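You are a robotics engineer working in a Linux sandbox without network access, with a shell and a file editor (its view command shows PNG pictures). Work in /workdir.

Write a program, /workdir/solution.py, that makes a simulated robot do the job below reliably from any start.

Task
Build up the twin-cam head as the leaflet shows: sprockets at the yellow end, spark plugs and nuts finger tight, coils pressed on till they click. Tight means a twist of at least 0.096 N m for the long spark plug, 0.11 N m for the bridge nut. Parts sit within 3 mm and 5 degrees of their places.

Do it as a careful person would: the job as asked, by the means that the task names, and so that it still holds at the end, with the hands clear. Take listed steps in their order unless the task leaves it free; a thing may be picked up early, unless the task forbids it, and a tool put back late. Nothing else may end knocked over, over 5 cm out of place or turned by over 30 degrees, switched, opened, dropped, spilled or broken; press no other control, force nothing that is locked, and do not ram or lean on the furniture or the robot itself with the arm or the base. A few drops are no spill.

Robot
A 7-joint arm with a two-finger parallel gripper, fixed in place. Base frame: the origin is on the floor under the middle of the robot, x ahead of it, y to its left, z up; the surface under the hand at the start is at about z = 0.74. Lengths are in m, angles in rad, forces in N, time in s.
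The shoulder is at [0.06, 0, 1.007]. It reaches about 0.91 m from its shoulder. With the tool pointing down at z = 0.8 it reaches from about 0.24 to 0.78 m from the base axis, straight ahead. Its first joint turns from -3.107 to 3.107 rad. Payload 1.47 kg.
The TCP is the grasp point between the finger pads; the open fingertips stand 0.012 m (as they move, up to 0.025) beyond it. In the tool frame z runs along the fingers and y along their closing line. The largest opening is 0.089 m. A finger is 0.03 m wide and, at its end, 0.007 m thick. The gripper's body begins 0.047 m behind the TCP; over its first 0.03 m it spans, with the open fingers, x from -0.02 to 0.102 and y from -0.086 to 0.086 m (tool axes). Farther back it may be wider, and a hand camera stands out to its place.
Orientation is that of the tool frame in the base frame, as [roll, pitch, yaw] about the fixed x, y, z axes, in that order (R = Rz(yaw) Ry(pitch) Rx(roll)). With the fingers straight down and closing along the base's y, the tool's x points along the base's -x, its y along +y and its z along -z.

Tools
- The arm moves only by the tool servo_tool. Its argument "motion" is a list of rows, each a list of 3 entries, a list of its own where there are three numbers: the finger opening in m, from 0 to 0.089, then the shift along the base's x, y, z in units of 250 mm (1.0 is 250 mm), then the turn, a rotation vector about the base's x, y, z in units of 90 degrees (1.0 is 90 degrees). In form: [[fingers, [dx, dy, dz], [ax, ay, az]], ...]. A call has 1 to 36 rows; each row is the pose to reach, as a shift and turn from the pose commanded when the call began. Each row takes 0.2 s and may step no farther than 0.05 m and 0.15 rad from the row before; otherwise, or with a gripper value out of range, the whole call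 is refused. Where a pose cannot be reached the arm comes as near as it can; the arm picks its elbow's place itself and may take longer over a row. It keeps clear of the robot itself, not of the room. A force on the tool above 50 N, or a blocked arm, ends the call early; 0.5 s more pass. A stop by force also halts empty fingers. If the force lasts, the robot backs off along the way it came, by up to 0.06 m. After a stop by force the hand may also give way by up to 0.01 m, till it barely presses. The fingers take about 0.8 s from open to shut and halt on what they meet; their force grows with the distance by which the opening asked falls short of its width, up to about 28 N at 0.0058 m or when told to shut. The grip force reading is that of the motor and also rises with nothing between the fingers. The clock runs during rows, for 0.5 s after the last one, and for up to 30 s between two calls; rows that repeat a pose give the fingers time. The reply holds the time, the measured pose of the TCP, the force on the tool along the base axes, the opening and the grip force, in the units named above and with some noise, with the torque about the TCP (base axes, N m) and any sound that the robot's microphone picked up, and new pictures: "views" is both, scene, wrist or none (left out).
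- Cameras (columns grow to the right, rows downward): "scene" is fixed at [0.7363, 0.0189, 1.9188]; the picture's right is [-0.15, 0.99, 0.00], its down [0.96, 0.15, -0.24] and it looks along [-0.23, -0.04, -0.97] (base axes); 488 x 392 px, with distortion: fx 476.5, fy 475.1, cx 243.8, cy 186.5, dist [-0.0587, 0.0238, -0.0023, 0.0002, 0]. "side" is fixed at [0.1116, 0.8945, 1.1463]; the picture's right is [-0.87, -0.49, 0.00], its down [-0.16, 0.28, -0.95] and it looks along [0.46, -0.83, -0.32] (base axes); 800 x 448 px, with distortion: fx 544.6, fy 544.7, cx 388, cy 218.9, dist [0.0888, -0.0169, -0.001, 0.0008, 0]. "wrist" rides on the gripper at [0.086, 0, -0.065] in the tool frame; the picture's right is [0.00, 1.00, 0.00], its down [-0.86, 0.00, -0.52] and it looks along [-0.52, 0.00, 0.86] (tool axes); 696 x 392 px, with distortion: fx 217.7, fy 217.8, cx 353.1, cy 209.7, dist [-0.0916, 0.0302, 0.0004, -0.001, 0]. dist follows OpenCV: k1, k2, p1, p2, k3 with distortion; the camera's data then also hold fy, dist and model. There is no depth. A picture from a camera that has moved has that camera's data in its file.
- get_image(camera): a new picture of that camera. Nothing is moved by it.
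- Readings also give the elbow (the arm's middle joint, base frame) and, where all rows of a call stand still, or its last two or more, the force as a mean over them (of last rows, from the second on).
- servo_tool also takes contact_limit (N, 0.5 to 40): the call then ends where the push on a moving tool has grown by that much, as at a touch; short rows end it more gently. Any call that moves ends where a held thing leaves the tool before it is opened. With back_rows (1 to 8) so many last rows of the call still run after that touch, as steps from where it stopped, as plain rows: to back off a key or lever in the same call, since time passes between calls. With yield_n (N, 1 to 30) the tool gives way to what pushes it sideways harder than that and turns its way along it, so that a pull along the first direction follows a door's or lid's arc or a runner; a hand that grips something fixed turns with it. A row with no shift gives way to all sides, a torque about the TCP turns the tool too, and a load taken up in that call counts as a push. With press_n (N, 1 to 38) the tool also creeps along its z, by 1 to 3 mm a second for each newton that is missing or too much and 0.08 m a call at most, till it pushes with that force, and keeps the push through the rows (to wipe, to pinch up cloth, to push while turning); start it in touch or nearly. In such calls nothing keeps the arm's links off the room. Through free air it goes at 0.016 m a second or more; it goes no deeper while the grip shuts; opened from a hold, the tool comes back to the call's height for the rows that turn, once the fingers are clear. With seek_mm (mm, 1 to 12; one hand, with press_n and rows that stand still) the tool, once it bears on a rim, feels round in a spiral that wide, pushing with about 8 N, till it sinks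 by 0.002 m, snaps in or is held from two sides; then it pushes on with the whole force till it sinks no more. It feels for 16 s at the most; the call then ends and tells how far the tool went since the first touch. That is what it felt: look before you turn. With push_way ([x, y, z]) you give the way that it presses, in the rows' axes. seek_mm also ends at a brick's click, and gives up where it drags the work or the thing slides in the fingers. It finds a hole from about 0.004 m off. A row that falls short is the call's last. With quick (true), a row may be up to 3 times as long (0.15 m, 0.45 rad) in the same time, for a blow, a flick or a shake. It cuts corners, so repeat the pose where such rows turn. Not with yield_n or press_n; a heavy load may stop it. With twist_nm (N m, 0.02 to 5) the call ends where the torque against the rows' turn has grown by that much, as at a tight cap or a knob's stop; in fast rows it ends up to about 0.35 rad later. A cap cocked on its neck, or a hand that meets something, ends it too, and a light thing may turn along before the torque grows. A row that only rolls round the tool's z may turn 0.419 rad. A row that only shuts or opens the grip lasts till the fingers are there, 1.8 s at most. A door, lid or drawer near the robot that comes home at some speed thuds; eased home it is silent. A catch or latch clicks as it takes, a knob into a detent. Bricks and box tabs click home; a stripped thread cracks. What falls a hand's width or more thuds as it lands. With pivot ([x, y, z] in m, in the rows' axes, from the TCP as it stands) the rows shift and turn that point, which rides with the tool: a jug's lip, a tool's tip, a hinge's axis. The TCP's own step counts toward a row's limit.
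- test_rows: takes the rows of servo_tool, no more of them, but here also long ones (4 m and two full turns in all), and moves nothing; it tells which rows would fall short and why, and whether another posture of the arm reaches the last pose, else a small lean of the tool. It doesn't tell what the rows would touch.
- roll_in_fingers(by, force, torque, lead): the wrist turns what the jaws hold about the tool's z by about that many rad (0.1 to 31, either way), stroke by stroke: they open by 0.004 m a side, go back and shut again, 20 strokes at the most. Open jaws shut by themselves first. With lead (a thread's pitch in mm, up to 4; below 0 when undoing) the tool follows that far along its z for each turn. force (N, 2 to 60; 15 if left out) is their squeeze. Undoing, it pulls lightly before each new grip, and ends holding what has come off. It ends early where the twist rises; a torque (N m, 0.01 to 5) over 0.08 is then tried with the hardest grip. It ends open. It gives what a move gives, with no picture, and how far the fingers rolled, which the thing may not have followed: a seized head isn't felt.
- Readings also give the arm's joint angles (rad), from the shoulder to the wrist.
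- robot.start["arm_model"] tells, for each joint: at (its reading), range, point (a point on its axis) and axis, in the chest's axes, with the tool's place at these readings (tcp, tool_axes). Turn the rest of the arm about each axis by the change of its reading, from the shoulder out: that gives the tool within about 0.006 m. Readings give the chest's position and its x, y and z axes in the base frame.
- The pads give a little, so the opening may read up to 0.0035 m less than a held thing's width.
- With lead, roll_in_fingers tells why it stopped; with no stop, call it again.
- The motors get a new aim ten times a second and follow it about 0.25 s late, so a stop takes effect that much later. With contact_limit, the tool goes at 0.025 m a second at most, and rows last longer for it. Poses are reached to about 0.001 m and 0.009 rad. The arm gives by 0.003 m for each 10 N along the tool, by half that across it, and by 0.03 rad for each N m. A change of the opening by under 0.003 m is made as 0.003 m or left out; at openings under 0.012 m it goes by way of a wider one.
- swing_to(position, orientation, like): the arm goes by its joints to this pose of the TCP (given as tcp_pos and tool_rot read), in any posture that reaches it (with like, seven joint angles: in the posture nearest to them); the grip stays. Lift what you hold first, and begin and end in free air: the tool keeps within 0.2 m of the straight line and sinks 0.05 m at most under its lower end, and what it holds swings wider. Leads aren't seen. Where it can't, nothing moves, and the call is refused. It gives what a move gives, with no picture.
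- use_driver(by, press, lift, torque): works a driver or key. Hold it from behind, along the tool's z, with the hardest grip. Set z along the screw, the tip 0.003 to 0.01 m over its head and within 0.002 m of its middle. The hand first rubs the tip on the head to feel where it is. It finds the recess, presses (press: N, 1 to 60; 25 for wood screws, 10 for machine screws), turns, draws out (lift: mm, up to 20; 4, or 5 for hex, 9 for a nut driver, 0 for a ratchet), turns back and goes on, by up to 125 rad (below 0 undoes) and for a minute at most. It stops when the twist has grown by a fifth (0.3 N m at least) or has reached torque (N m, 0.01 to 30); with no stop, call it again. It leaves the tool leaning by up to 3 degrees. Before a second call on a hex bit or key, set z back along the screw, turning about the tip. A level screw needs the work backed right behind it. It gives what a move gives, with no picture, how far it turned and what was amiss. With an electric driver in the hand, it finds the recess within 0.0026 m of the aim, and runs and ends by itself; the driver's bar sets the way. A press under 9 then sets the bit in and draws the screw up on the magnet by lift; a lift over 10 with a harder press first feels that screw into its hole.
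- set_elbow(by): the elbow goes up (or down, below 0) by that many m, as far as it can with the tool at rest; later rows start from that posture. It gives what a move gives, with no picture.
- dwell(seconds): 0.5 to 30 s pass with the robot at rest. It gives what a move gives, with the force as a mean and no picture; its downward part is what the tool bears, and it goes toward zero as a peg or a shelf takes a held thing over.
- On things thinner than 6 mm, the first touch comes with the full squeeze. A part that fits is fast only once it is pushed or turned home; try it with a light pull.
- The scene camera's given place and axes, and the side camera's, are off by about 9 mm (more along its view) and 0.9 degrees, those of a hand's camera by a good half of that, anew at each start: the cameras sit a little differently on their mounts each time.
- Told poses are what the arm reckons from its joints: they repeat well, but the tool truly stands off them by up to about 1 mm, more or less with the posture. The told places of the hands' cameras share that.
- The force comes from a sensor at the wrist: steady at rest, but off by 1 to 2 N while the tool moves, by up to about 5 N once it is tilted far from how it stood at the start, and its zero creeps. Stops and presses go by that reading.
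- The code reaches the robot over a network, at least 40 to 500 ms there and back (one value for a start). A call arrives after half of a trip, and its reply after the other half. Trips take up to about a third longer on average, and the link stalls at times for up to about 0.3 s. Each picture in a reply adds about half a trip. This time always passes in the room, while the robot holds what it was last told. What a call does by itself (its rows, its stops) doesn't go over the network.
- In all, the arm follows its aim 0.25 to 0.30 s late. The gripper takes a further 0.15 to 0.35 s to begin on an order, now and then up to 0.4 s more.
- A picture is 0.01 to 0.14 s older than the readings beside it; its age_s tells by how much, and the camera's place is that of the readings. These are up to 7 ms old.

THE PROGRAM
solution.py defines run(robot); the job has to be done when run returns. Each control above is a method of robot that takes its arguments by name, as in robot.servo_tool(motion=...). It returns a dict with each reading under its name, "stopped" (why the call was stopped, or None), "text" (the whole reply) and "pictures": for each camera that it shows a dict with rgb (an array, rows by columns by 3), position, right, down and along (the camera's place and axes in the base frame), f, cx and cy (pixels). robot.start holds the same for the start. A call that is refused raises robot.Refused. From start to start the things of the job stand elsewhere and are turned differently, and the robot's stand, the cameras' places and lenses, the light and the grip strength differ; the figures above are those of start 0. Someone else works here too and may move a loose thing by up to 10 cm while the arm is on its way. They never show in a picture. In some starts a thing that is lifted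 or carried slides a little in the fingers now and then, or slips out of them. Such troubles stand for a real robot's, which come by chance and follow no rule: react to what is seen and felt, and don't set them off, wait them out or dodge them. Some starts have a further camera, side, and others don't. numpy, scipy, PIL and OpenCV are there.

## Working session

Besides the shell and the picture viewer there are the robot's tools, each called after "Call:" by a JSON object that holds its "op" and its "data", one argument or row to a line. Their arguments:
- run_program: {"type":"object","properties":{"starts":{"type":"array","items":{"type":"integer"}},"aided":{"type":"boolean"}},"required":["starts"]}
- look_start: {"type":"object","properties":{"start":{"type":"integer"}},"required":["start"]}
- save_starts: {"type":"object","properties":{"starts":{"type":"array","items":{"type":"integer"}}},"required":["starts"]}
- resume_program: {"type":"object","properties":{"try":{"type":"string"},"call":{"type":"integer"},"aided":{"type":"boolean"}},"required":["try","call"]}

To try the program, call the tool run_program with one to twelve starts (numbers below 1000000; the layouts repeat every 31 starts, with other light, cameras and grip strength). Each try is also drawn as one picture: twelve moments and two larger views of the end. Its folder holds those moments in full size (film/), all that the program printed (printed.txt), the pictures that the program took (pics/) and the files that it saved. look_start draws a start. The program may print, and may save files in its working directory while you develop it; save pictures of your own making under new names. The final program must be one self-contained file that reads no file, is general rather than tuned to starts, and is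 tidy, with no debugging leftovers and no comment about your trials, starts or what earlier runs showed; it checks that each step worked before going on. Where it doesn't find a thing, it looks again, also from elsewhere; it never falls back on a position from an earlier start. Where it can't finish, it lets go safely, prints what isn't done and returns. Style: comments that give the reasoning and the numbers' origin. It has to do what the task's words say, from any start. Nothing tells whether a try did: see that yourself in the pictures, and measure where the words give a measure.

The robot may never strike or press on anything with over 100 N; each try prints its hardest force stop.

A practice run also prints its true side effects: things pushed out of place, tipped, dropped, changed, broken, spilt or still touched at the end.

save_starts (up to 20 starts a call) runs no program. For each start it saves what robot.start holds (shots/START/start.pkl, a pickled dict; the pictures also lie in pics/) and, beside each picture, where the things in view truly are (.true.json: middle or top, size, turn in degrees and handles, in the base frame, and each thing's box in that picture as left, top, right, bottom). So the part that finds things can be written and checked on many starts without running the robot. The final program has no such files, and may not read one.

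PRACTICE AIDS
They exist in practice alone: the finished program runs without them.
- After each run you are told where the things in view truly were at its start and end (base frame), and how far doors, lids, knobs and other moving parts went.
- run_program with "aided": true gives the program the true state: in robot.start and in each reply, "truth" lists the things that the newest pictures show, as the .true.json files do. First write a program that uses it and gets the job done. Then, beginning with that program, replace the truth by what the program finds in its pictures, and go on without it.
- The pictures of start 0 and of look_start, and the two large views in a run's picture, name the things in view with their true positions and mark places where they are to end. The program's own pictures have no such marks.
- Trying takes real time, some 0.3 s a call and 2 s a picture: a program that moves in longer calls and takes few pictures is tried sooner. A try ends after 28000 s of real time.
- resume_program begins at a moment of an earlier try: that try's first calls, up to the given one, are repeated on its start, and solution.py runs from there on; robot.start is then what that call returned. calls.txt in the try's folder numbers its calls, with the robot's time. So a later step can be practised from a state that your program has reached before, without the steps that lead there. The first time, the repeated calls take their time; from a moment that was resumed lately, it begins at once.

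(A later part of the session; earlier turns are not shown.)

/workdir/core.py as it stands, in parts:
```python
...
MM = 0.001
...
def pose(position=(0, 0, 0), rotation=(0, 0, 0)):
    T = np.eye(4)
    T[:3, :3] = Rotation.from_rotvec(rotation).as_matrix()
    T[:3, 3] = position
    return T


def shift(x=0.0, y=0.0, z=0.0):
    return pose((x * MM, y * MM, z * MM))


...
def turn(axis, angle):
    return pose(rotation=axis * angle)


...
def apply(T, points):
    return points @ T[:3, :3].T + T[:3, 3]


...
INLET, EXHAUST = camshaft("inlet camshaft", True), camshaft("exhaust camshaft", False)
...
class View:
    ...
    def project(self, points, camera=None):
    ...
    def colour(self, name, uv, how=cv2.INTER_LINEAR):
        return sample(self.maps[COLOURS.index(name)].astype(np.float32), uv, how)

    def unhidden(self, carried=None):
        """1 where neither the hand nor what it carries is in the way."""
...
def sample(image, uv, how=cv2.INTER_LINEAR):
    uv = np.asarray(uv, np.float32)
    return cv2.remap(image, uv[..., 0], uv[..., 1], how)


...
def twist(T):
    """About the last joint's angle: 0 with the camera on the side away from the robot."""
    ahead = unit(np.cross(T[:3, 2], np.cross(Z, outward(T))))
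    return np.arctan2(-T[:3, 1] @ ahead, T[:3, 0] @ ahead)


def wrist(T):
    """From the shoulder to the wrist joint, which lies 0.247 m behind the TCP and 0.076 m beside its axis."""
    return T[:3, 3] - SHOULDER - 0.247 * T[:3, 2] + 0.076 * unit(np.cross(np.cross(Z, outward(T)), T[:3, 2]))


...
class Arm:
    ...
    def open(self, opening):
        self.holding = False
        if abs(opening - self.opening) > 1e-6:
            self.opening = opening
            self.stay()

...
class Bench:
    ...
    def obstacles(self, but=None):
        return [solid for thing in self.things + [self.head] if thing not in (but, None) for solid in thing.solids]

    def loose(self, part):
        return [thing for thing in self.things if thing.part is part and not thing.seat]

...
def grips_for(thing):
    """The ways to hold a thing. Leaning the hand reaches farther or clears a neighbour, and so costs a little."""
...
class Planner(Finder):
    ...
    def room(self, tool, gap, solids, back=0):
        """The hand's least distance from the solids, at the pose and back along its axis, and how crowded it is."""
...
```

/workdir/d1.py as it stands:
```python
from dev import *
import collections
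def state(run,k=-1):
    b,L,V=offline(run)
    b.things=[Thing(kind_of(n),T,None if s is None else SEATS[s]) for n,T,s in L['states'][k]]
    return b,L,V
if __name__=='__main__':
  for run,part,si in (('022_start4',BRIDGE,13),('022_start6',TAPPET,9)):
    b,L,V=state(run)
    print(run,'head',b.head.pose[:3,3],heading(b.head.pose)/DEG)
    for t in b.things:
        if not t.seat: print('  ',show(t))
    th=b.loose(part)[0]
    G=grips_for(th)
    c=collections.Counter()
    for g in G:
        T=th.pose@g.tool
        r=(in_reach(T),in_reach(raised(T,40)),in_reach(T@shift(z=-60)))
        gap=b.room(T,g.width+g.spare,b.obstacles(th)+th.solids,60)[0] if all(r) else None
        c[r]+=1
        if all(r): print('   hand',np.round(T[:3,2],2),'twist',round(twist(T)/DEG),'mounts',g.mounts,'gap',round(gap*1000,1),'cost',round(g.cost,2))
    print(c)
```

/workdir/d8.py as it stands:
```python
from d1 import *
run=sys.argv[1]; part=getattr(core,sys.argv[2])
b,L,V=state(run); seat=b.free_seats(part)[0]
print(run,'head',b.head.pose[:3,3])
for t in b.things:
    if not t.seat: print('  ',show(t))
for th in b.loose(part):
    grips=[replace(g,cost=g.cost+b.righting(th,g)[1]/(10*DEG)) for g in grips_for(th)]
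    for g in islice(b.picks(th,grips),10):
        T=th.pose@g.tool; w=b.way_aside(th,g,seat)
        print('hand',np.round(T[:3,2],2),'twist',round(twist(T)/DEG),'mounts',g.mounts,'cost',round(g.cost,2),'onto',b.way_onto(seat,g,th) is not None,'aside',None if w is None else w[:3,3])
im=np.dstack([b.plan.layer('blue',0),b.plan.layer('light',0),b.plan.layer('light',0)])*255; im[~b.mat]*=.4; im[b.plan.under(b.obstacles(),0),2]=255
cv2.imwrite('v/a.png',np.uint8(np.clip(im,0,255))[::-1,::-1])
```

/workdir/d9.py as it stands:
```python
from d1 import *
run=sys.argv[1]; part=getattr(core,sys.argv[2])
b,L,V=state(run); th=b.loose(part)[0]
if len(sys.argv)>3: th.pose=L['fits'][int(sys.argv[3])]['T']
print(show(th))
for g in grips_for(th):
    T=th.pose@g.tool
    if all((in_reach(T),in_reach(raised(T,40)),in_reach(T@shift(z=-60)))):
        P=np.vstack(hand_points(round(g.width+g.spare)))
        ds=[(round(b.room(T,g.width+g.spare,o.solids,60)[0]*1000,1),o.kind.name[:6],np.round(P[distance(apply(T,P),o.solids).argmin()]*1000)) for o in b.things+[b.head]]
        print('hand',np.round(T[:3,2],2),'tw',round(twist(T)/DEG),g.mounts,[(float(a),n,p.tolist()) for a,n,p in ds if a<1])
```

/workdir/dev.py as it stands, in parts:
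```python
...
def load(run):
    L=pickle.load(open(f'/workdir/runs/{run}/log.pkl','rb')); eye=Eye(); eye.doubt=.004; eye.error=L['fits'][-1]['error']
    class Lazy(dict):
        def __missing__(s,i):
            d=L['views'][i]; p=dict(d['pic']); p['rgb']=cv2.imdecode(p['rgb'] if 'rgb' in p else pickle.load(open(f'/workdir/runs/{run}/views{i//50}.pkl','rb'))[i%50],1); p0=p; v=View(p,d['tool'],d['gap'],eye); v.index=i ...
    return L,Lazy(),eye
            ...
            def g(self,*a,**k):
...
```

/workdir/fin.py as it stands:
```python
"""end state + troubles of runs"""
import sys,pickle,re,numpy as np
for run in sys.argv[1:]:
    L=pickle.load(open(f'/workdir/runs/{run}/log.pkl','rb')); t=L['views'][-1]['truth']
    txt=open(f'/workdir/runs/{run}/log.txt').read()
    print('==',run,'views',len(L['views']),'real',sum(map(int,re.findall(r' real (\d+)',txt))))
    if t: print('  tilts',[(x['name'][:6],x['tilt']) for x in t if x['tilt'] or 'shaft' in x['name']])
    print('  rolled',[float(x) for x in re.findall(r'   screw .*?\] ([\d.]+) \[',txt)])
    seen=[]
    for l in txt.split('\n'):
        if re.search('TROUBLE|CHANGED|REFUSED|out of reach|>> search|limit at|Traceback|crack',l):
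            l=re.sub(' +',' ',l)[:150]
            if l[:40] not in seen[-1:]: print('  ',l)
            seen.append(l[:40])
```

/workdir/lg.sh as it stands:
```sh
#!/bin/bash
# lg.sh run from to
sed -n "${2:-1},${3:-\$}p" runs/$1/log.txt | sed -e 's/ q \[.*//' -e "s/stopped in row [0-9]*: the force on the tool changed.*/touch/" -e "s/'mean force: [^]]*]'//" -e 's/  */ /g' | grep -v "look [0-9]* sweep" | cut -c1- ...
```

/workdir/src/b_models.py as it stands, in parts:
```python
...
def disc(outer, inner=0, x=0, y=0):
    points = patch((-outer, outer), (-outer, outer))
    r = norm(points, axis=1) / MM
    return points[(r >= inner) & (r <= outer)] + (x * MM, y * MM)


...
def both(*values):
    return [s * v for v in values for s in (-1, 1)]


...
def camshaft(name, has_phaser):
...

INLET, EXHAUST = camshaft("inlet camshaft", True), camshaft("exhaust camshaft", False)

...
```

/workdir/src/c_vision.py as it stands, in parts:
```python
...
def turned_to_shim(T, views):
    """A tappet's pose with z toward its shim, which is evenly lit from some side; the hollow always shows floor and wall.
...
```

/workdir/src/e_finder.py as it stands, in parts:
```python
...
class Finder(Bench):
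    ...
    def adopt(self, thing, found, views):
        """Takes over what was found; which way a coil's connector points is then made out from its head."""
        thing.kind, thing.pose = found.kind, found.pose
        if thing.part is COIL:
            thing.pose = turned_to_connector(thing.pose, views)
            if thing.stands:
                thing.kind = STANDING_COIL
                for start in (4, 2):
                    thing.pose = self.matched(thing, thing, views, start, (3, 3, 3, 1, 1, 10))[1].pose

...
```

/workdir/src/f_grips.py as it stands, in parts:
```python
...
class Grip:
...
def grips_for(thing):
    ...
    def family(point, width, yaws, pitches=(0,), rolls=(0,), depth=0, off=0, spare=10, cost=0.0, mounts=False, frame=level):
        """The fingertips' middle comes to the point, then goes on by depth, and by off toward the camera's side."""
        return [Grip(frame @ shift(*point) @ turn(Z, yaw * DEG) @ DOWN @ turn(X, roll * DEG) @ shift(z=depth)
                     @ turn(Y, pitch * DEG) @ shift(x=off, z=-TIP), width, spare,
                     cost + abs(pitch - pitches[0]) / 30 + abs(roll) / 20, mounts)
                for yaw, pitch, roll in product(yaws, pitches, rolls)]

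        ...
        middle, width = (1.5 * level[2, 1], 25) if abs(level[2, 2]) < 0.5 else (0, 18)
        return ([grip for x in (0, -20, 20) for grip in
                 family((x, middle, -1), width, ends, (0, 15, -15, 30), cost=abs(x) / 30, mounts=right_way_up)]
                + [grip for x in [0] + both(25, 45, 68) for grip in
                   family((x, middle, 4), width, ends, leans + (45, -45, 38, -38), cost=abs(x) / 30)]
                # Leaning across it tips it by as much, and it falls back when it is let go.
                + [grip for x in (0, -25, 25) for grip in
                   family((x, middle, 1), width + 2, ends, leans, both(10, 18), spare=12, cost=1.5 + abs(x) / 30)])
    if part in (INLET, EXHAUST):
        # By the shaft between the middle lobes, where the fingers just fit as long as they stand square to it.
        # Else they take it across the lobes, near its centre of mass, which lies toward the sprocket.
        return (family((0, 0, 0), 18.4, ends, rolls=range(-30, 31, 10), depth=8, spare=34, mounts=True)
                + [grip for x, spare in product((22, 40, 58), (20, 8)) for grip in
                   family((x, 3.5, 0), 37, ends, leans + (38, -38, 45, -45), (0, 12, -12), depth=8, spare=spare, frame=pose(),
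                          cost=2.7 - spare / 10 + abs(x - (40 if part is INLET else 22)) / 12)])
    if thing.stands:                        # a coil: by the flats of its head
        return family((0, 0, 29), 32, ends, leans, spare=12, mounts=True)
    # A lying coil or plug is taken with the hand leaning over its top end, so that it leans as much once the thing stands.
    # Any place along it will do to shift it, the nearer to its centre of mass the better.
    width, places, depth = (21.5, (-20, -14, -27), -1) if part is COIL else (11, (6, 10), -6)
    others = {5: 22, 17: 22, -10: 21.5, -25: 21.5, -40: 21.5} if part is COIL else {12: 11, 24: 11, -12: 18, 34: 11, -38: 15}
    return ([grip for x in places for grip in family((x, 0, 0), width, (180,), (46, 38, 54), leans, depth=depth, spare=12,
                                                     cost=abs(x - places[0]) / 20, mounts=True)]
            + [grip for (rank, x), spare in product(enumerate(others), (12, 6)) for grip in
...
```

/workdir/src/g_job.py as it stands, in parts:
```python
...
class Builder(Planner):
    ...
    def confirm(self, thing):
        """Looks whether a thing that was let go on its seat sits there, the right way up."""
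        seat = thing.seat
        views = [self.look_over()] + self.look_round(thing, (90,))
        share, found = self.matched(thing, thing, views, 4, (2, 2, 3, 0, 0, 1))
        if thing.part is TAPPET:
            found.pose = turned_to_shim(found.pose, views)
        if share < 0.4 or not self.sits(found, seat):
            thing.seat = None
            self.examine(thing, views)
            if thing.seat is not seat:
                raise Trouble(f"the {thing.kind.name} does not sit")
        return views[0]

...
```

Call:
{"op": "run_program", "data": {
  "starts": [11,13,14,15,16,17,18,19],
  "aided": true
}}

```text
start 11: the program ran to its end; ended at 2126 s after 806 calls; force stops 0; side effects: none; picture: runs/024_start11/film.png
truly, at the start (base frame, m): bucket tappet middle [0.387, 0.416, 0.753], turned -146.0 degrees; bucket tappet middle [0.531, 0.478, 0.753], turned -105.0 degrees; bucket tappet middle [0.441, 0.387, 0.753], turned 115.0 degrees; bucket tappet middle [0.648, 0.105, 0.753], turned -98.0 degrees; bucket tappet middle [0.688, -0.017, 0.753], turned -131.0 degrees; bucket tappet middle [0.417, 0.322, 0.753], turned -29.0 degrees; bucket tappet middle [0.403, 0.081, 0.753], turned -129.0 degrees; bucket tappet middle [0.708, 0.272, 0.753], turned 136.0 degrees; inlet camshaft middle [0.538, -0.338, 0.783], turned -77.0 degrees; exhaust camshaft middle [0.691, -0.361, 0.768], turned -60.0 degrees; cam bridge middle [0.383, 0.178, 0.752], turned -74.0 degrees; cam bridge middle [0.432, 0.257, 0.752], turned -90.0 degrees; long spark plug middle [0.364, -0.088, 0.788], turned -84.0 degrees; long spark plug middle [0.37, -0.148, 0.788], turned -84.0 degrees; pencil coil middle [0.306, -0.228, 0.759], turned -180.0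 degrees; pencil coil middle [0.351, -0.475, 0.754], turned -175.0 degrees
truly, at the end (base frame, m): bucket tappet middle [0.475, -0.058, 0.819], turned -116.0 degrees; bucket tappet middle [0.565, -0.059, 0.819], turned 136.0 degrees; bucket tappet middle [0.565, 0.058, 0.819], turned 146.0 degrees; bucket tappet middle [0.565, 0.022, 0.819], turned -84.0 degrees; bucket tappet middle [0.475, -0.022, 0.819], turned -86.0 degrees; bucket tappet middle [0.475, 0.057, 0.819], turned -150.0 degrees; bucket tappet middle [0.475, 0.022, 0.819], turned 65.0 degrees; bucket tappet middle [0.565, -0.023, 0.819], turned 106.0 degrees; inlet camshaft middle [0.475, -0.018, 0.847], turned -90.0 degrees; exhaust camshaft middle [0.565, -0.01, 0.847], turned -90.0 degrees; cam bridge middle [0.52, 0.092, 0.86], turned -90.0 degrees; cam bridge middle [0.521, -0.092, 0.86], turned -90.0 degrees; long spark plug middle [0.52, 0.04, 0.848], turned -48.0 degrees; long spark plug middle [0.52, -0.04, 0.848], turned -47.0 degrees; pencil coil middle [0.514, 0.04, 0.894], turned -90.0 degrees; pencil coil middle [0.514, -0.04, 0.894], turned -89.0 degrees
The head is built up.

start 13: the program ran to its end; ended at 1971 s after 841 calls; force stops 0; side effects: none; picture: runs/024_start13/film.png
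truly, at the start (base frame, m): bucket tappet middle [0.777, 0.402, 0.753], turned -28.0 degrees; bucket tappet middle [0.565, 0.456, 0.753], turned -17.0 degrees; bucket tappet middle [0.519, 0.177, 0.753], turned 141.0 degrees; bucket tappet middle [0.44, 0.402, 0.753], turned 138.0 degrees; bucket tappet middle [0.369, 0.358, 0.753], turned -49.0 degrees; bucket tappet middle [0.556, 0.356, 0.753], turned 34.0 degrees; bucket tappet middle [0.426, 0.352, 0.753], turned -95.0 degrees; bucket tappet middle [0.728, 0.028, 0.753], turned -123.0 degrees; inlet camshaft middle [0.599, -0.304, 0.783], turned -70.0 degrees; exhaust camshaft middle [0.681, -0.266, 0.783], turned -70.0 degrees; cam bridge middle [0.439, 0.093, 0.752], turned -164.0 degrees; cam bridge middle [0.377, 0.069, 0.752], turned 5.0 degrees; long spark plug middle [0.414, -0.175, 0.788], turned -82.0 degrees; long spark plug middle [0.422, -0.234, 0.788], turned -82.0 degrees; pencil coil middle [0.38, -0.342, 0.754], turned -69.0 degrees; pencil coil middle [0.371, -0.427, 0.754], turned -58.0 degrees
truly, at the end (base frame, m): bucket tappet middle [0.615, -0.058, 0.819], turned -131.0 degrees; bucket tappet middle [0.525, -0.058, 0.819], turned 14.0 degrees; bucket tappet middle [0.525, 0.022, 0.819], turned 107.0 degrees; bucket tappet middle [0.615, 0.058, 0.819], turned 168.0 degrees; bucket tappet middle [0.525, 0.058, 0.819], turned -169.0 degrees; bucket tappet middle [0.525, -0.022, 0.819], turned 34.0 degrees; bucket tappet middle [0.615, -0.022, 0.819], turned -140.0 degrees; bucket tappet middle [0.615, 0.022, 0.819], turned -80.0 degrees; inlet camshaft middle [0.525, -0.019, 0.847], turned -90.0 degrees; exhaust camshaft middle [0.615, -0.01, 0.847], turned -90.0 degrees; cam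 bridge middle [0.57, 0.091, 0.86], turned -90.0 degrees; cam bridge middle [0.57, -0.092, 0.86], turned -90.0 degrees; long spark plug middle [0.57, 0.04, 0.848], turned -44.0 degrees; long spark plug middle [0.57, -0.04, 0.848], turned -45.0 degrees; pencil coil middle [0.564, -0.04, 0.894], turned -90.0 degrees; pencil coil middle [0.564, 0.04, 0.894], turned -90.0 degrees
inlet camshaft: it slipped out of the fingers
The head is built up.

start 14: the program ran to its end; ended at 2208 s after 908 calls; force stops 0; side effects: none; picture: runs/024_start14/film.png
truly, at the start (base frame, m): bucket tappet middle [0.479, 0.173, 0.753], turned -58.0 degrees; bucket tappet middle [0.484, 0.368, 0.753], turned -34.0 degrees; bucket tappet middle [0.734, 0.081, 0.753], turned -7.0 degrees; bucket tappet middle [0.746, 0.168, 0.753], turned -169.0 degrees; bucket tappet middle [0.771, 0.298, 0.753], turned -169.0 degrees; bucket tappet middle [0.536, 0.424, 0.753], turned -88.0 degrees; bucket tappet middle [0.405, 0.194, 0.753], turned -160.0 degrees; bucket tappet middle [0.744, -0.001, 0.753], turned -16.0 degrees; inlet camshaft middle [0.62, -0.263, 0.783], turned -90.0 degrees; exhaust camshaft middle [0.822, -0.369, 0.764], turned 103.0 degrees; cam bridge middle [0.485, 0.273, 0.752], turned 98.0 degrees; cam bridge middle [0.453, -0.009, 0.752], turned 146.0 degrees; long spark plug middle [0.521, -0.152, 0.788], turned -109.0 degrees; long spark plug middle [0.502, -0.209, 0.788], turned -109.0 degrees; pencil coil middle [0.417, -0.221, 0.754], turned -59.0 degrees; pencil coil middle [0.5, -0.298, 0.764], turned -26.0 degrees
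truly, at the end (base frame, m): bucket tappet middle [0.575, 0.071, 0.819], turned -79.0 degrees; bucket tappet middle [0.575, 0.108, 0.819], turned -154.0 degrees; bucket tappet middle [0.575, 0.028, 0.819], turned 130.0 degrees; bucket tappet middle [0.665, -0.008, 0.819], turned -78.0 degrees; bucket tappet middle [0.665, 0.108, 0.819], turned -58.0 degrees; bucket tappet middle [0.665, 0.028, 0.819], turned 169.0 degrees; inlet camshaft middle [0.575, 0.032, 0.847], turned -90.0 degrees; exhaust camshaft middle [0.665, 0.04, 0.847], turned -90.0 degrees; cam bridge middle [0.62, 0.141, 0.86], turned 90.0 degrees; cam bridge middle [0.62, -0.042, 0.86], turned 89.0 degrees; long spark plug middle [0.62, 0.09, 0.848], turned -72.0 degrees; long spark plug middle [0.62, 0.01, 0.848], turned -72.0 degrees; pencil coil middle [0.613, 0.09, 0.894], turned -90.0 degrees; pencil coil middle [0.613, 0.01, 0.894], turned -90.0 degrees; bridge nut middle [0.551, -0.042, 0.876], turned 71.0 degrees; bridge nut middle [0.551, 0.142, 0.876], turned 132.0 degrees
The head is built up.

start 15: the program ran to its end; ended at 2200 s after 890 calls; force stops 0; side effects: none; picture: runs/024_start15/film.png
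truly, at the start (base frame, m): bucket tappet middle [0.667, 0.112, 0.753], turned 79.0 degrees; bucket tappet middle [0.663, -0.036, 0.753], turned 90.0 degrees; bucket tappet middle [0.442, 0.222, 0.753], turned 133.0 degrees; bucket tappet middle [0.532, 0.514, 0.753], turned -6.0 degrees; bucket tappet middle [0.74, 0.451, 0.753], turned -18.0 degrees; bucket tappet middle [0.768, 0.313, 0.753], turned -8.0 degrees; bucket tappet middle [0.402, 0.436, 0.753], turned 138.0 degrees; bucket tappet middle [0.784, 0.244, 0.753], turned -168.0 degrees; inlet camshaft middle [0.507, -0.346, 0.783], turned -91.0 degrees; exhaust camshaft middle [0.648, -0.291, 0.764], turned 92.0 degrees; cam bridge middle [0.374, -0.027, 0.752], turned 170.0 degrees; cam bridge middle [0.32, 0.077, 0.752], turned 3.0 degrees; long spark plug middle [0.395, -0.2, 0.788], turned -90.0 degrees; long spark plug middle [0.395, -0.26, 0.788], turned -90.0 degrees; pencil coil middle [0.328, -0.299, 0.754], turned -88.0 degrees; pencil coil middle [0.396, -0.465, 0.755], turned -101.0 degrees
truly, at the end (base frame, m): bucket tappet middle [0.565, 0.021, 0.819], turned 16.0 degrees; bucket tappet middle [0.475, -0.022, 0.819], turned 102.0 degrees; bucket tappet middle [0.475, 0.058, 0.819], turned 174.0 degrees; bucket tappet middle [0.565, -0.058, 0.819], turned -123.0 degrees; bucket tappet middle [0.475, -0.058, 0.819], turned 42.0 degrees; bucket tappet middle [0.565, -0.022, 0.819], turned 94.0 degrees; bucket tappet middle [0.565, 0.058, 0.819], turned -109.0 degrees; inlet camshaft middle [0.475, -0.019, 0.847], turned -90.0 degrees; exhaust camshaft middle [0.565, -0.01, 0.847], turned -90.0 degrees; cam bridge middle [0.52, 0.092, 0.86], turned 90.0 degrees; cam bridge middle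 [0.52, -0.093, 0.86], turned -90.0 degrees; long spark plug middle [0.52, 0.04, 0.848], turned -61.0 degrees; long spark plug middle [0.52, -0.04, 0.848], turned -39.0 degrees; pencil coil middle [0.513, -0.04, 0.894], turned -90.0 degrees; pencil coil middle [0.514, 0.04, 0.894], turned -90.0 degrees; bridge nut middle [0.451, 0.092, 0.876], turned -129.0 degrees
tappet: it slipped out of the fingers
tappet: it slipped out of the fingers
The head is built up.

start 16: the program ran to its end; ended at 2303 s after 917 calls; force stops 0; side effects: none; picture: runs/024_start16/film.png
truly, at the start (base frame, m): bucket tappet middle [0.715, 0.393, 0.753], turned 9.0 degrees; bucket tappet middle [0.69, 0.272, 0.753], turned 29.0 degrees; bucket tappet middle [0.518, 0.499, 0.753], turned -37.0 degrees; bucket tappet middle [0.356, 0.215, 0.753], turned 2.0 degrees; bucket tappet middle [0.333, 0.406, 0.753], turned -81.0 degrees; bucket tappet middle [0.432, 0.265, 0.753], turned 159.0 degrees; bucket tappet middle [0.632, 0.542, 0.753], turned -88.0 degrees; bucket tappet middle [0.368, 0.018, 0.753], turned -56.0 degrees; inlet camshaft middle [0.504, -0.216, 0.783], turned -102.0 degrees; exhaust camshaft middle [0.681, -0.29, 0.768], turned 146.0 degrees; cam bridge middle [0.648, 0.017, 0.752], turned 177.0 degrees; cam bridge middle [0.377, 0.312, 0.752], turned -89.0 degrees; long spark plug middle [0.342, -0.083, 0.788], turned -80.0 degrees; long spark plug middle [0.353, -0.142, 0.788], turned -80.0 degrees; pencil coil middle [0.347, -0.261, 0.764], turned 179.0 degrees; pencil coil middle [0.356, -0.338, 0.754], turned 30.0 degrees
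truly, at the end (base frame, m): bucket tappet middle [0.475, -0.008, 0.819], turned 53.0 degrees; bucket tappet middle [0.565, 0.028, 0.819], turned -15.0 degrees; bucket tappet middle [0.565, 0.108, 0.819], turned -37.0 degrees; bucket tappet middle [0.475, 0.028, 0.819], turned -28.0 degrees; bucket tappet middle [0.475, 0.108, 0.819], turned -36.0 degrees; bucket tappet middle [0.565, 0.072, 0.819], turned 90.0 degrees; bucket tappet middle [0.565, -0.008, 0.819], turned 148.0 degrees; bucket tappet middle [0.475, 0.072, 0.819], turned -42.0 degrees; inlet camshaft middle [0.475, 0.031, 0.847], turned -90.0 degrees; exhaust camshaft middle [0.565, 0.04, 0.847], turned -90.0 degrees; cam bridge middle [0.521, -0.043, 0.86], turned 90.0 degrees; cam bridge middle [0.52, 0.141, 0.86], turned -90.0 degrees; long spark plug middle [0.52, 0.09, 0.848], turned -43.0 degrees; long spark plug middle [0.52, 0.01, 0.848], turned -40.0 degrees; pencil coil middle [0.513, 0.01, 0.894], turned -90.0 degrees; pencil coil middle [0.514, 0.09, 0.894], turned -90.0 degrees
tappet: it slipped out of the fingers
coil: the fingers shut to 25 mm on the coil
The head is built up.

start 17: the program ran to its end; ended at 1242 s after 491 calls; force stops 0; side effects: none; picture: runs/024_start17/film.png
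truly, at the start (base frame, m): bucket tappet middle [0.749, 0.115, 0.753], turned 94.0 degrees; bucket tappet middle [0.458, 0.33, 0.753], turned -58.0 degrees; bucket tappet middle [0.742, -0.003, 0.753], turned 41.0 degrees; bucket tappet middle [0.373, 0.295, 0.753], turned -92.0 degrees; bucket tappet middle [0.395, 0.083, 0.753], turned 14.0 degrees; bucket tappet middle [0.509, 0.125, 0.753], turned 143.0 degrees; bucket tappet middle [0.464, 0.385, 0.753], turned -114.0 degrees; bucket tappet middle [0.566, 0.406, 0.753], turned 166.0 degrees; inlet camshaft middle [0.582, -0.412, 0.783], turned -87.0 degrees; exhaust camshaft middle [0.81, -0.403, 0.764], turned -72.0 degrees; cam bridge middle [0.415, -0.05, 0.752], turned 146.0 degrees; cam bridge middle [0.465, 0.229, 0.752], turned -91.0 degrees; long spark plug middle [0.441, -0.235, 0.788], turned -92.0 degrees; long spark plug middle [0.439, -0.295, 0.788], turned -92.0 degrees; pencil coil middle [0.459, -0.428, 0.76], turned 113.0 degrees; pencil coil middle [0.469, -0.481, 0.754], turned 32.0 degrees
truly, at the end (base frame, m): bucket tappet middle [0.615, -0.072, 0.819], turned 34.0 degrees; bucket tappet middle [0.615, 0.008, 0.819], turned -28.0 degrees; bucket tappet middle [0.615, -0.028, 0.819], turned 83.0 degrees; bucket tappet middle [0.525, 0.007, 0.819], turned 147.0 degrees; bucket tappet middle [0.525, -0.028, 0.819], turned -3.0 degrees; bucket tappet middle [0.525, -0.073, 0.819], turned 109.0 degrees; bucket tappet middle [0.525, -0.108, 0.819], turned -84.0 degrees; bucket tappet middle [0.615, -0.108, 0.819], turned 46.0 degrees; inlet camshaft middle [0.525, -0.068, 0.847], turned -90.0 degrees; exhaust camshaft middle [0.81, -0.403, 0.764], turned -72.0 degrees; cam bridge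 middle [0.415, -0.05, 0.752], turned 146.0 degrees; cam bridge middle [0.465, 0.229, 0.752], turned -91.0 degrees; long spark plug middle [0.57, -0.01, 0.848], turned -56.0 degrees; long spark plug middle [0.57, -0.09, 0.848], turned -56.0 degrees; pencil coil middle [0.459, -0.428, 0.76], turned 112.0 degrees; pencil coil middle [0.469, -0.481, 0.754], turned 32.0 degrees
tappet: the tappet is not where it was expected
exhaust camshaft: there is no way to take the exhaust camshaft
exhaust camshaft: there is no way to take the exhaust camshaft
exhaust camshaft: there is no way to take the exhaust camshaft
exhaust camshaft: there is no way to take the exhaust camshaft
exhaust camshaft: there is no way to take the exhaust camshaft
exhaust camshaft: there is no way to take the exhaust camshaft
exhaust camshaft: there is no way to take the exhaust camshaft
exhaust camshaft: there is no way to take the exhaust camshaft
exhaust camshaft: there is no way to take the exhaust camshaft
exhaust camshaft: there is no way to take the exhaust camshaft
exhaust camshaft: there is no way to take the exhaust camshaft
exhaust camshaft: there is no way to take the exhaust camshaft
exhaust camshaft: there is no way to take the exhaust camshaft
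exhaust camshaft: there is no way to take the exhaust camshaft
Not done: exhaust camshaft, bridge, bridge, nut, nut, nut, nut, coil, coil

start 18: the program ran to its end; ended at 1966 s after 929 calls; force stops 0; side effects: none; picture: runs/024_start18/film.png
truly, at the start (base frame, m): bucket tappet middle [0.467, 0.177, 0.753], turned -106.0 degrees; bucket tappet middle [0.619, -0.199, 0.753], turned 91.0 degrees; bucket tappet middle [0.4, 0.054, 0.753], turned 58.0 degrees; bucket tappet middle [0.346, 0.223, 0.753], turned 178.0 degrees; bucket tappet middle [0.758, -0.037, 0.753], turned 76.0 degrees; bucket tappet middle [0.554, 0.185, 0.753], turned -113.0 degrees; bucket tappet middle [0.274, 0.017, 0.753], turned -106.0 degrees; bucket tappet middle [0.318, -0.207, 0.753], turned 41.0 degrees; inlet camshaft middle [0.453, -0.569, 0.783], turned -101.0 degrees; exhaust camshaft middle [0.543, -0.578, 0.783], turned -101.0 degrees; cam bridge middle [0.261, -0.244, 0.752], turned 177.0 degrees; cam bridge middle [0.384, -0.059, 0.752], turned -70.0 degrees; long spark plug middle [0.289, -0.517, 0.788], turned -80.0 degrees; long spark plug middle [0.299, -0.576, 0.788], turned -80.0 degrees; pencil coil middle [0.272, -0.728, 0.754], turned -61.0 degrees; pencil coil middle [0.364, -0.753, 0.76], turned -40.0 degrees
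truly, at the end (base frame, m): bucket tappet middle [0.424, -0.242, 0.819], turned 150.0 degrees; bucket tappet middle [0.514, -0.277, 0.819], turned 96.0 degrees; bucket tappet middle [0.424, -0.322, 0.819], turned -23.0 degrees; bucket tappet middle [0.425, -0.358, 0.819], turned 28.0 degrees; bucket tappet middle [0.514, -0.321, 0.819], turned 77.0 degrees; bucket tappet middle [0.514, -0.241, 0.819], turned 128.0 degrees; bucket tappet middle [0.514, -0.357, 0.819], turned -177.0 degrees; bucket tappet middle [0.424, -0.278, 0.819], turned 56.0 degrees; inlet camshaft middle [0.424, -0.318, 0.847], turned -89.0 degrees; exhaust camshaft middle [0.514, -0.29, 0.847], turned 91.0 degrees; cam bridge middle [0.47, -0.392, 0.86], turned -89.0 degrees; cam bridge middle [0.468, -0.208, 0.86], turned -90.0 degrees; long spark plug middle [0.469, -0.259, 0.848], turned -43.0 degrees; long spark plug middle [0.469, -0.339, 0.848], turned -58.0 degrees; pencil coil middle [0.272, -0.728, 0.754], turned -61.0 degrees; pencil coil middle [0.364, -0.753, 0.76], turned -40.0 degrees
tappet: it slipped out of the fingers
exhaust camshaft: it slipped out of the fingers
nut: the nut is not where it was expected
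nut: the fingers touched something beside the nut
nut: it slipped out of the fingers
nut: the fingers touched something beside the nut
nut: the fingers touched something beside the nut
nut: it slipped out of the fingers
nut: the fingers touched something beside the nut
nut: it slipped out of the fingers
nut: it slipped out of the fingers
nut: it slipped out of the fingers
nut: it slipped out of the fingers
nut: the fingers touched something beside the nut
nut: it slipped out of the fingers
nut: it slipped out of the fingers
Not done: nut, nut, nut, coil, coil

start 19: the program ran to its end; ended at 2022 s after 856 calls; force stops 0; side effects: none; picture: runs/024_start19/film.png
truly, at the start (base frame, m): bucket tappet middle [0.701, 0.064, 0.753], turned -159.0 degrees; bucket tappet middle [0.861, 0.281, 0.753], turned 140.0 degrees; bucket tappet middle [0.443, 0.282, 0.753], turned 70.0 degrees; bucket tappet middle [0.534, 0.441, 0.753], turned 152.0 degrees; bucket tappet middle [0.739, 0.139, 0.753], turned 102.0 degrees; bucket tappet middle [0.825, 0.19, 0.753], turned 47.0 degrees; bucket tappet middle [0.542, 0.341, 0.753], turned 5.0 degrees; bucket tappet middle [0.691, -0.044, 0.753], turned 104.0 degrees; inlet camshaft middle [0.585, -0.392, 0.783], turned -96.0 degrees; exhaust camshaft middle [0.675, -0.393, 0.783], turned -96.0 degrees; cam bridge middle [0.442, -0.081, 0.752], turned 6.0 degrees; cam bridge middle [0.471, 0.177, 0.752], turned 62.0 degrees; long spark plug middle [0.473, -0.266, 0.788], turned -96.0 degrees; long spark plug middle [0.466, -0.326, 0.788], turned -96.0 degrees; pencil coil middle [0.495, -0.433, 0.762], turned -49.0 degrees; pencil coil middle [0.501, -0.504, 0.761], turned -6.0 degrees
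truly, at the end (base frame, m): bucket tappet middle [0.525, -0.028, 0.819], turned 154.0 degrees; bucket tappet middle [0.615, -0.109, 0.819], turned 1.0 degrees; bucket tappet middle [0.525, -0.073, 0.819], turned 39.0 degrees; bucket tappet middle [0.525, 0.008, 0.819], turned 31.0 degrees; bucket tappet middle [0.615, -0.028, 0.819], turned 102.0 degrees; bucket tappet middle [0.525, -0.108, 0.819], turned 56.0 degrees; bucket tappet middle [0.615, -0.072, 0.819], turned -26.0 degrees; inlet camshaft middle [0.525, -0.068, 0.847], turned -90.0 degrees; exhaust camshaft middle [0.615, -0.06, 0.847], turned -90.0 degrees; cam bridge middle [0.57, -0.142, 0.86], turned 90.0 degrees; cam bridge middle [0.57, 0.041, 0.86], turned 90.0 degrees; long spark plug middle [0.57, -0.01, 0.848], turned -61.0 degrees; long spark plug middle [0.57, -0.09, 0.848], turned -59.0 degrees; pencil coil middle [0.563, -0.09, 0.894], turned -90.0 degrees; pencil coil middle [0.564, -0.01, 0.894], turned -90.0 degrees; bridge nut middle [0.639, -0.142, 0.876], turned 51.0 degrees
The head is built up.
```

```bash
cd /workdir && python3 fin.py 024_start{11,13,14,15,16,19} | cut -c1-130; n=$(grep -n ">> fill 11" runs/024_start18/log.txt | cut -d: -f1); ./lg.sh 024_start18 $n $((n+50)) | grep -v " look " | cut -c1-170
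```

```text
== 024_start11 views 171 real 2842
  tilts [('inlet ', 0), ('exhaus', 0)]
  rolled [25.03, 24.98, 37.55, 37.6, 39.01, 37.78]
    grip [61] kept 0.63 best 0.85 gap 0.028 CHANGED [1. 1.6 2.6] [-0.6 0.6 0. ]
    grip [88] kept 0.18 best 0.61 gap 0.0367 CHANGED [2.1 0.1 6.7] [-0. 4.9 0. ]
== 024_start13 views 176 real 2655
  tilts [('inlet ', 0), ('exhaus', 0)]
  rolled [25.0, 25.03, 37.57, 37.62, 37.49, 37.17]
    grip [72] kept 0.66 best 0.88 gap 0.0276 CHANGED [0.6 0.5 2.6] [ 3. -5.2 0. ]
   !! TROUBLE take it slipped out of the fingers 776
   >> search inlet camshaft F_INLET [ 0.5926 -0.2881 0.8139] z[-0. -0. 1.] x[ 0.34 -0.94 -0. ] 778
== 024_start14 views 187 real 3102
  tilts [('inlet ', 0), ('exhaus', 0)]
  rolled [25.05, 25.05, 37.99, 37.67, 40.57, 37.97]
    grip [61] kept 0.67 best 0.88 gap 0.028 CHANGED [1. 1.4 1.9] [-1.1 1.1 -0. ]
== 024_start15 views 193 real 2976
  tilts [('inlet ', 0), ('exhaus', 0)]
  rolled [25.07, 25.4, 37.18, 37.62, 43.01, 38.86]
   !! TROUBLE insert it slipped out of the fingers 513
   >> search tappet F_TAPPET [0.4098 0.1776 0.8062] z[ 0. -0.01 1. ] x[ 0.25 -0.97 -0.01] 515
   !! TROUBLE insert it slipped out of the fingers 823
   >> search tappet F_TAPPET [0.3753 0.2198 0.7715] z[-0. -0. 1.] x[0.87 0.5 0. ] 825
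== 024_start16 views 200 real 3090
  tilts [('inlet ', 0), ('exhaus', 0)]
  rolled [25.02, 25.02, 38.09, 37.62, 37.19, 37.86]
   !! TROUBLE insert it slipped out of the fingers 373
   >> search tappet F_TAPPET [0.5896 0.1881 0.8585] z[ 0.01 -0. 1. ] x[ 0.96 -0.3 -0.01] 374
    grip [90] kept 0.49 best 0.77 gap 0.028 CHANGED [2.7 3.1 9.6] [ 13.1 -13.1 0. ]
    grip [132] kept 0.31 best 0.71 gap 0.0192 CHANGED [-0.8 1.6 2.1] [-0. -0.5 -0.2]
   !! TROUBLE take the fingers shut to 25 mm on the coil 1958
== 024_start19 views 185 real 2691
  tilts [('inlet ', 0), ('exhaus', 0)]
  rolled [25.02, 25.02, 37.64, 37.6, 37.65, 37.99]
    grip [73] kept 0.64 best 0.91 gap 0.0275 CHANGED [3.5 0.9 6.6] [ 4. -14.8 0. ]
>> fill 11 exhaust camshaft 837
 fit 359 locate exhaust camshaft [103, 104, 105] [ 0.5449 -0.5669 0.7838] d [-1.1 3. 0.6] [ 0.3 -0.1 -0.2] share 0.93
>> take EXHAUST [ 0.5449 -0.5669 0.7838] z[0. 0. 1.] x[-0.2 -0.98 0. ] hand[ 0.33 -0.07 -0.94] twist 53 mounts True 851
 fit 360 take exhaust camshaft [106] [ 0.5448 -0.5672 0.7844] d [-0.2 -0.3 0.6] [-0.1 0. 0. ] share 0.92
 fit 361 take exhaust camshaft [103, 104, 105, 106] [ 0.545 -0.5669 0.7839] d [ 0. -0. 0.1] [ 0.1 -0. 0. ] share 0.92
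 shut [ 0.5395 -0.5654 0.7995] gap 0.0189 F [-1.2, 1.1, 0.5] T [-0.11, -0.06, -0.04] []
 grip [107] kept 0.83 best 0.86 gap 0.0189 
 stop move 871 [0.5024, -0.4657, 0.9261] F [-0.7, 1.1, 0.7] g 0.0 stopped in row 8: the held thing left the tool; the commanded pose is now the measured one ['heard: thud
!! TROUBLE insert it slipped out of the fingers 871
>> free_hand 871
>> search exhaust camshaft F_EXHAUST [ 0.5082 -0.4669 0.9102] z[-0.01 0. 1. ] x[-0.2 -0.98 0. ] 872
>> examine EXHAUST [ 0.5019 -0.5338 0.7888] z[0. 0. 1.] x[-0.24 -0.97 0. ] 887
 found F_EXHAUST [ 0.5062 -0.5198 0.797 ] z[ 0.96 -0.25 0.11] x[-0.25 -0.97 -0.03] 0.84
>> examine F_EXHAUST [ 0.5062 -0.5198 0.797 ] z[ 0.96 -0.25 0.11] x[-0.25 -0.97 -0.03] 912
 found F_EXHAUST [ 0.5061 -0.5198 0.797 ] z[ 0.96 -0.25 0.1 ] x[-0.25 -0.97 -0.03] 0.83
>> take F_EXHAUST [ 0.5061 -0.5198 0.797 ] z[ 0.96 -0.25 0.1 ] x[-0.25 -0.97 -0.03] hand[ 0.01 0.03 -1. ] twist 55 mounts True 923
 fit 410 take exhaust camshaft [117] [ 0.5065 -0.5197 0.7969] d [ 0.3 0.1 -0.1] [ 0.1 -2.1 0. ] share 0.77
 fit 411 take exhaust camshaft [113, 114, 115, 116, 117] [ 0.5062 -0.5198 0.7971] d [ 0.1 -0. 0.1] [ 0.1 -0.5 -0. ] share 0.82
 shut [ 0.5062 -0.5207 0.8145] gap 0.0189 F [-0.6, -0.3, 0.4] T [0.02, -0.08, -0.06] []
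 grip [118] kept 0.91 best 0.91 gap 0.0189 
>> put_down [0.696 0.067 0.767] z[0.76 0.15 0.63] 950
>> examine F_EXHAUST [0.6965 0.0669 0.7672] z[0.76 0.15 0.63] x[ 0.1 -0.99 0.1 ] 972
 found F_EXHAUST [0.6886 0.0672 0.7631] z[0.51 0.13 0.85] x[-0.06 0.99 -0.11] 0.75
>> take F_EXHAUST [0.6886 0.0672 0.7631] z[0.51 0.13 0.85] x[-0.06 0.99 -0.11] hand[-0.17 -0.12 -0.98] twist -86 mounts True 983
 fit 442 take exhaust camshaft [124] [0.6883 0.0675 0.7631] d [-0.3 0.3 -0.1] [ 0.1 -2.9 0.2] share 0.87
 fit 443 take exhaust camshaft [120, 121, 122, 123, 124] [0.6885 0.0673 0.7629] d [-0.1 0.1 -0.2] [-0.1 -1.3 0.1] share 0.77
 shut [0.691 0.0691 0.7798] gap 0.0189 F [-0.3, 0.0, 0.7] T [0.0, 0.02, -0.02] []
 grip [125] kept 0.85 best 0.88 gap 0.0189 
```

```bash
cd /workdir && python3 d8.py 024_start17 EXHAUST | grep -v "NUT\|BRIDGE\|COIL"; python3 d9.py 024_start17 EXHAUST -1 | head -30; cat > d11.py <<'E'
from dev import *
face=np.vstack([np.c_[np.full(len(d),x*MM),d] for x in (115,) for d in [disc(33,20)[::3]]])
def dark(T,views): return np.mean([v.colour('dark',v.project(apply(T,face))[None]).mean() for v in views])
def dark2(T,views):
    return np.mean([(v.colour('dark',uv)*sample(v.unhidden(),uv)).mean() for v in views for uv in [v.project(apply(T,face))[None]]])
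for run in sys.argv[1:]:
    L,V,eye=load(run); seen={}
    for f in L['fits']:
        if f['kind'].endswith(('INLET','EXHAUST')) and f['who'] in('locate','examine','confirm'):
            k=tuple(f['views'])
            if k not in seen or f['share']>seen[k]['share']: seen[k]=f
    print(run,[(f['who'][:3],*[round(float(g(T,[V[i] for i in k])),2) for g in (dark2,) for T in (f['T'],f['T']@turn(Z,np.pi))]) for k,f in seen.items()])
E
python3 d11.py 024_start{11,13,14,15,16,18,19} 023_start{3,4,6,10,12}
```

```text
024_start17 head [ 0.5704 -0.0503  0.8202]
   LEAFLET [ 0.7995 -0.0325  0.7402] z[0. 0. 1.] x[1. 0. 0.]
   TRAY [0.6395 0.2495 0.7402] z[0. 0. 1.] x[0. 1. 0.]
   CRADLE [ 0.624  -0.389   0.7402] z[0. 0. 1.] x[-0.06  1.    0.  ]
   RACK [ 0.438  -0.3305  0.7402] z[0. 0. 1.] x[-0.03 -1.    0.  ]
   F_EXHAUST [ 0.8074 -0.3946  0.7628] z[-0.    0.12  0.99] x[ 0.31 -0.95  0.11]
F_EXHAUST [ 0.8074 -0.3946  0.7628] z[-0.    0.12  0.99] x[ 0.31 -0.95  0.11]
024_start11 [('loc', 0.76, 0.0), ('con', 0.58, 0.03), ('loc', 0.69, 0.01), ('exa', 0.72, 0.03), ('con', 0.71, 0.03)]
024_start13 [('loc', 0.74, 0.0), ('exa', 0.79, 0.02), ('exa', 0.79, 0.02), ('con', 0.58, 0.01), ('loc', 0.74, 0.0), ('con', 0.7, 0.01)]
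024_start14 [('loc', 0.73, 0.0), ('con', 0.45, 0.0), ('loc', 0.06, 0.0), ('exa', 0.29, 0.01), ('con', 0.7, 0.0)]
024_start15 [('loc', 0.73, 0.0), ('con', 0.54, 0.01), ('loc', 0.34, 0.0), ('con', 0.7, 0.01)]
024_start16 [('loc', 0.73, 0.04), ('con', 0.47, 0.0), ('loc', 0.83, 0.0), ('exa', 0.57, 0.02), ('con', 0.7, 0.0)]
024_start18 [('loc', 0.74, 0.01), ('con', 0.72, 0.0), ('loc', 0.75, 0.0), ('exa', 0.66, 0.03), ('exa', 0.69, 0.01), ('exa', 0.02, 0.76), ('con', 0.14, 0.34)]
024_start19 [('loc', 0.74, 0.0), ('con', 0.61, 0.01), ('loc', 0.74, 0.0), ('con', 0.72, 0.03)]
023_start3 [('loc', 0.75, 0.0), ('con', 0.52, 0.01), ('loc', 0.72, 0.0), ('con', 0.7, 0.01)]
023_start4 [('loc', 0.74, 0.01), ('con', 0.53, 0.01), ('loc', 0.72, 0.0), ('con', 0.73, 0.02)]
023_start6 [('loc', 0.74, 0.02), ('con', 0.72, 0.01), ('loc', 0.64, 0.0), ('con', 0.71, 0.01)]
023_start10 [('loc', 0.72, 0.02), ('con', 0.72, 0.0), ('loc', 0.61, 0.0), ('con', 0.71, 0.01)]
023_start12 [('loc', 0.73, 0.01), ('con', 0.68, 0.0), ('loc', 0.74, 0.0), ('con', 0.71, 0.01)]
```

```bash
cd /workdir && python3 - <<'E'
p='/workdir/src/f_grips.py'; s=open(p).read()
old=s[s.index("        return (family((0, 0, 0), 18.4"):s.index("    if thing.stands:                        # a coil")]
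new='''        return (family((0, 0, 0), 18.4, ends, rolls=range(-30, 31, 10), depth=8, spare=34, mounts=True)
                + [grip for x, (spare, depth) in product((22, 40, 58), ((20, 8), (8, 4))) for grip in
                   family((x, 3.5, 0), 37, ends, leans + (38, -38, 45, -45, 52, -52), [0] + both(11, 21), depth, spare=spare,
                          frame=pose(), cost=2.7 - spare / 10 + abs(x - (40 if part is INLET else 22)) / 12)])
'''
s=s.replace(old,new); open(p,'w').write(s)
p='/workdir/src/c_vision.py'; s=open(p).read()
s+='''

def turned_to_sprocket(T, views):
    """A camshaft's pose with x toward the end that shows the dark sprocket and no mat: its lobes are the same both ways round."""
    def darkness(T):
        face = apply(T @ shift(x=115), np.pad(disc(33, 20), ((0, 0), (1, 0))))
        pixels = [view.project(face)[None] for view in views]
        return sum(np.mean((view.colour("dark", uv) - view.colour("green", uv) / 2) * sample(view.unhidden(), uv))
                   for view, uv in zip(views, pixels))

    return max(T, T @ turn(Z, np.pi), key=darkness)
'''
open(p,'w').write(s)
p='/workdir/src/e_finder.py'; s=open(p).read()
s=s.replace('''        """Takes over what was found; which way a coil's connector points is then made out from its head."""
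        thing.kind, thing.pose = found.kind, found.pose
''','''        """Takes over what was found, and makes out what edges don't tell: where a sprocket or a connector is."""
        thing.kind, thing.pose = found.kind, found.pose
        if thing.part in CAMSHAFTS:
            thing.pose = turned_to_sprocket(thing.pose, views)
''')
open(p,'w').write(s)
p='/workdir/src/g_job.py'; s=open(p).read()
s=s.replace('''            found.pose = turned_to_shim(found.pose, views)
        if share < 0.4''','''            found.pose = turned_to_shim(found.pose, views)
        if thing.part in CAMSHAFTS:
            found.pose = turned_to_sprocket(found.pose, views)
        if share < 0.4''')
open(p,'w').write(s)
import glob
for p in glob.glob('/workdir/src/*.py'):
    s=open(p).read()
    s=s.replace('INLET, EXHAUST = camshaft(','CAMSHAFTS = INLET, EXHAUST = camshaft(').replace('in (INLET, EXHAUST)','in CAMSHAFTS'); open(p,'w').write(s)
E
./build.sh; python3 d8.py 024_start17 EXHAUST | grep hand;  python3 d9.py 024_start17 EXHAUST -1 | head -30
```

```text
F_EXHAUST [ 0.8074 -0.3946  0.7628] z[-0.    0.12  0.99] x[ 0.31 -0.95  0.11]
```

```bash
cd /workdir && python3 - <<'E'
from d1 import *
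b,L,V=state('024_start17'); th=b.loose(EXHAUST)[0]
rows=[]
for g in grips_for(th):
    T=th.pose@g.tool
    rows.append((round(norm(wrist(T)),3),np.round(T[:3,2],2),round(twist(T)/DEG),round(b.room(T,g.width+g.spare,b.obstacles(th)+th.solids,60)[0]*1000,1)))
rows.sort(key=lambda r:r[0])
for r in rows[:8]: print(*r)
for x in (-22,-40,-58,-92):
  for p,r in product((45,52,58),(0,11,21)):
    T=min((th.pose@shift(x,0,0)@DOWN@turn(X,s*r*DEG)@shift(z=2)@turn(Y,p*DEG)@shift(z=-TIP) for s in(1,-1)),key=lambda T:norm(wrist(T)))
    print((x,p,r,round(float(norm(wrist(T))),3)),end=' ')
  print()
E
grep -A1 ">> take EXH" runs/024_start14/log.txt runs/022_start8/log.txt | cut -c1-200
```

```text
0.641 [ 0.46 -0.58 -0.67] 42 4.2
0.641 [ 0.46 -0.58 -0.67] -138 -1000
0.643 [ 0.46 -0.58 -0.67] 42 -1000
0.643 [ 0.46 -0.58 -0.67] -138 -1000
0.644 [ 0.46 -0.67 -0.58] 41 -5.5
0.644 [ 0.46 -0.67 -0.58] -139 -1000
0.645 [ 0.45 -0.47 -0.76] 44 4.2
0.645 [ 0.45 -0.47 -0.76] -136 -0.3
(-22, 45, 0, 0.658) (-22, 45, 11, 0.634) (-22, 45, 21, 0.616) (-22, 52, 0, 0.662) (-22, 52, 11, 0.641) (-22, 52, 21, 0.626) (-22, 58, 0, 0.67) (-22, 58, 11, 0.652) (-22, 58, 21, 0.639) 
(-40, 45, 0, 0.649) (-40, 45, 11, 0.624) (-40, 45, 21, 0.606) (-40, 52, 0, 0.653) (-40, 52, 11, 0.633) (-40, 52, 21, 0.617) (-40, 58, 0, 0.662) (-40, 58, 11, 0.644) (-40, 58, 21, 0.631) 
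(-58, 45, 0, 0.64) (-58, 45, 11, 0.615) (-58, 45, 21, 0.597) (-58, 52, 0, 0.645) (-58, 52, 11, 0.624) (-58, 52, 21, 0.609) (-58, 58, 0, 0.654) (-58, 58, 11, 0.636) (-58, 58, 21, 0.623) 
(-92, 45, 0, 0.624) (-92, 45, 11, 0.599) (-92, 45, 21, 0.581) (-92, 52, 0, 0.63) (-92, 52, 11, 0.609) (-92, 52, 21, 0.593) (-92, 58, 0, 0.64) (-92, 58, 11, 0.622) (-92, 58, 21, 0.609) 
runs/024_start14/log.txt:>> take EXHAUST [ 0.8243 -0.378   0.7634] z[ 0.02 -0.11  0.99] x[-0.23  0.97  0.11] hand[ 0.28 -0.47 -0.83] twist 54 mounts False 890
runs/024_start14/log.txt-  look 101 take 896 [ 0.7848 -0.2806  0.8335] q [ 0.08  1.09 -0.65  1.13  0.2   0.62  1.14]
--
runs/022_start8/log.txt:>> take EXHAUST [ 0.7885 -0.3765  0.7685] z[-0.05  0.05  1.  ] x[ 0.66 -0.75  0.07] hand[ 0.44 -0.5  -0.74] twist 16 mounts False 950
runs/022_start8/log.txt-  look 101 take 957 [ 0.7686 -0.3483  0.825 ] q [-0.01  1.06 -0.58  1.33  0.28  0.22  0.44]
```

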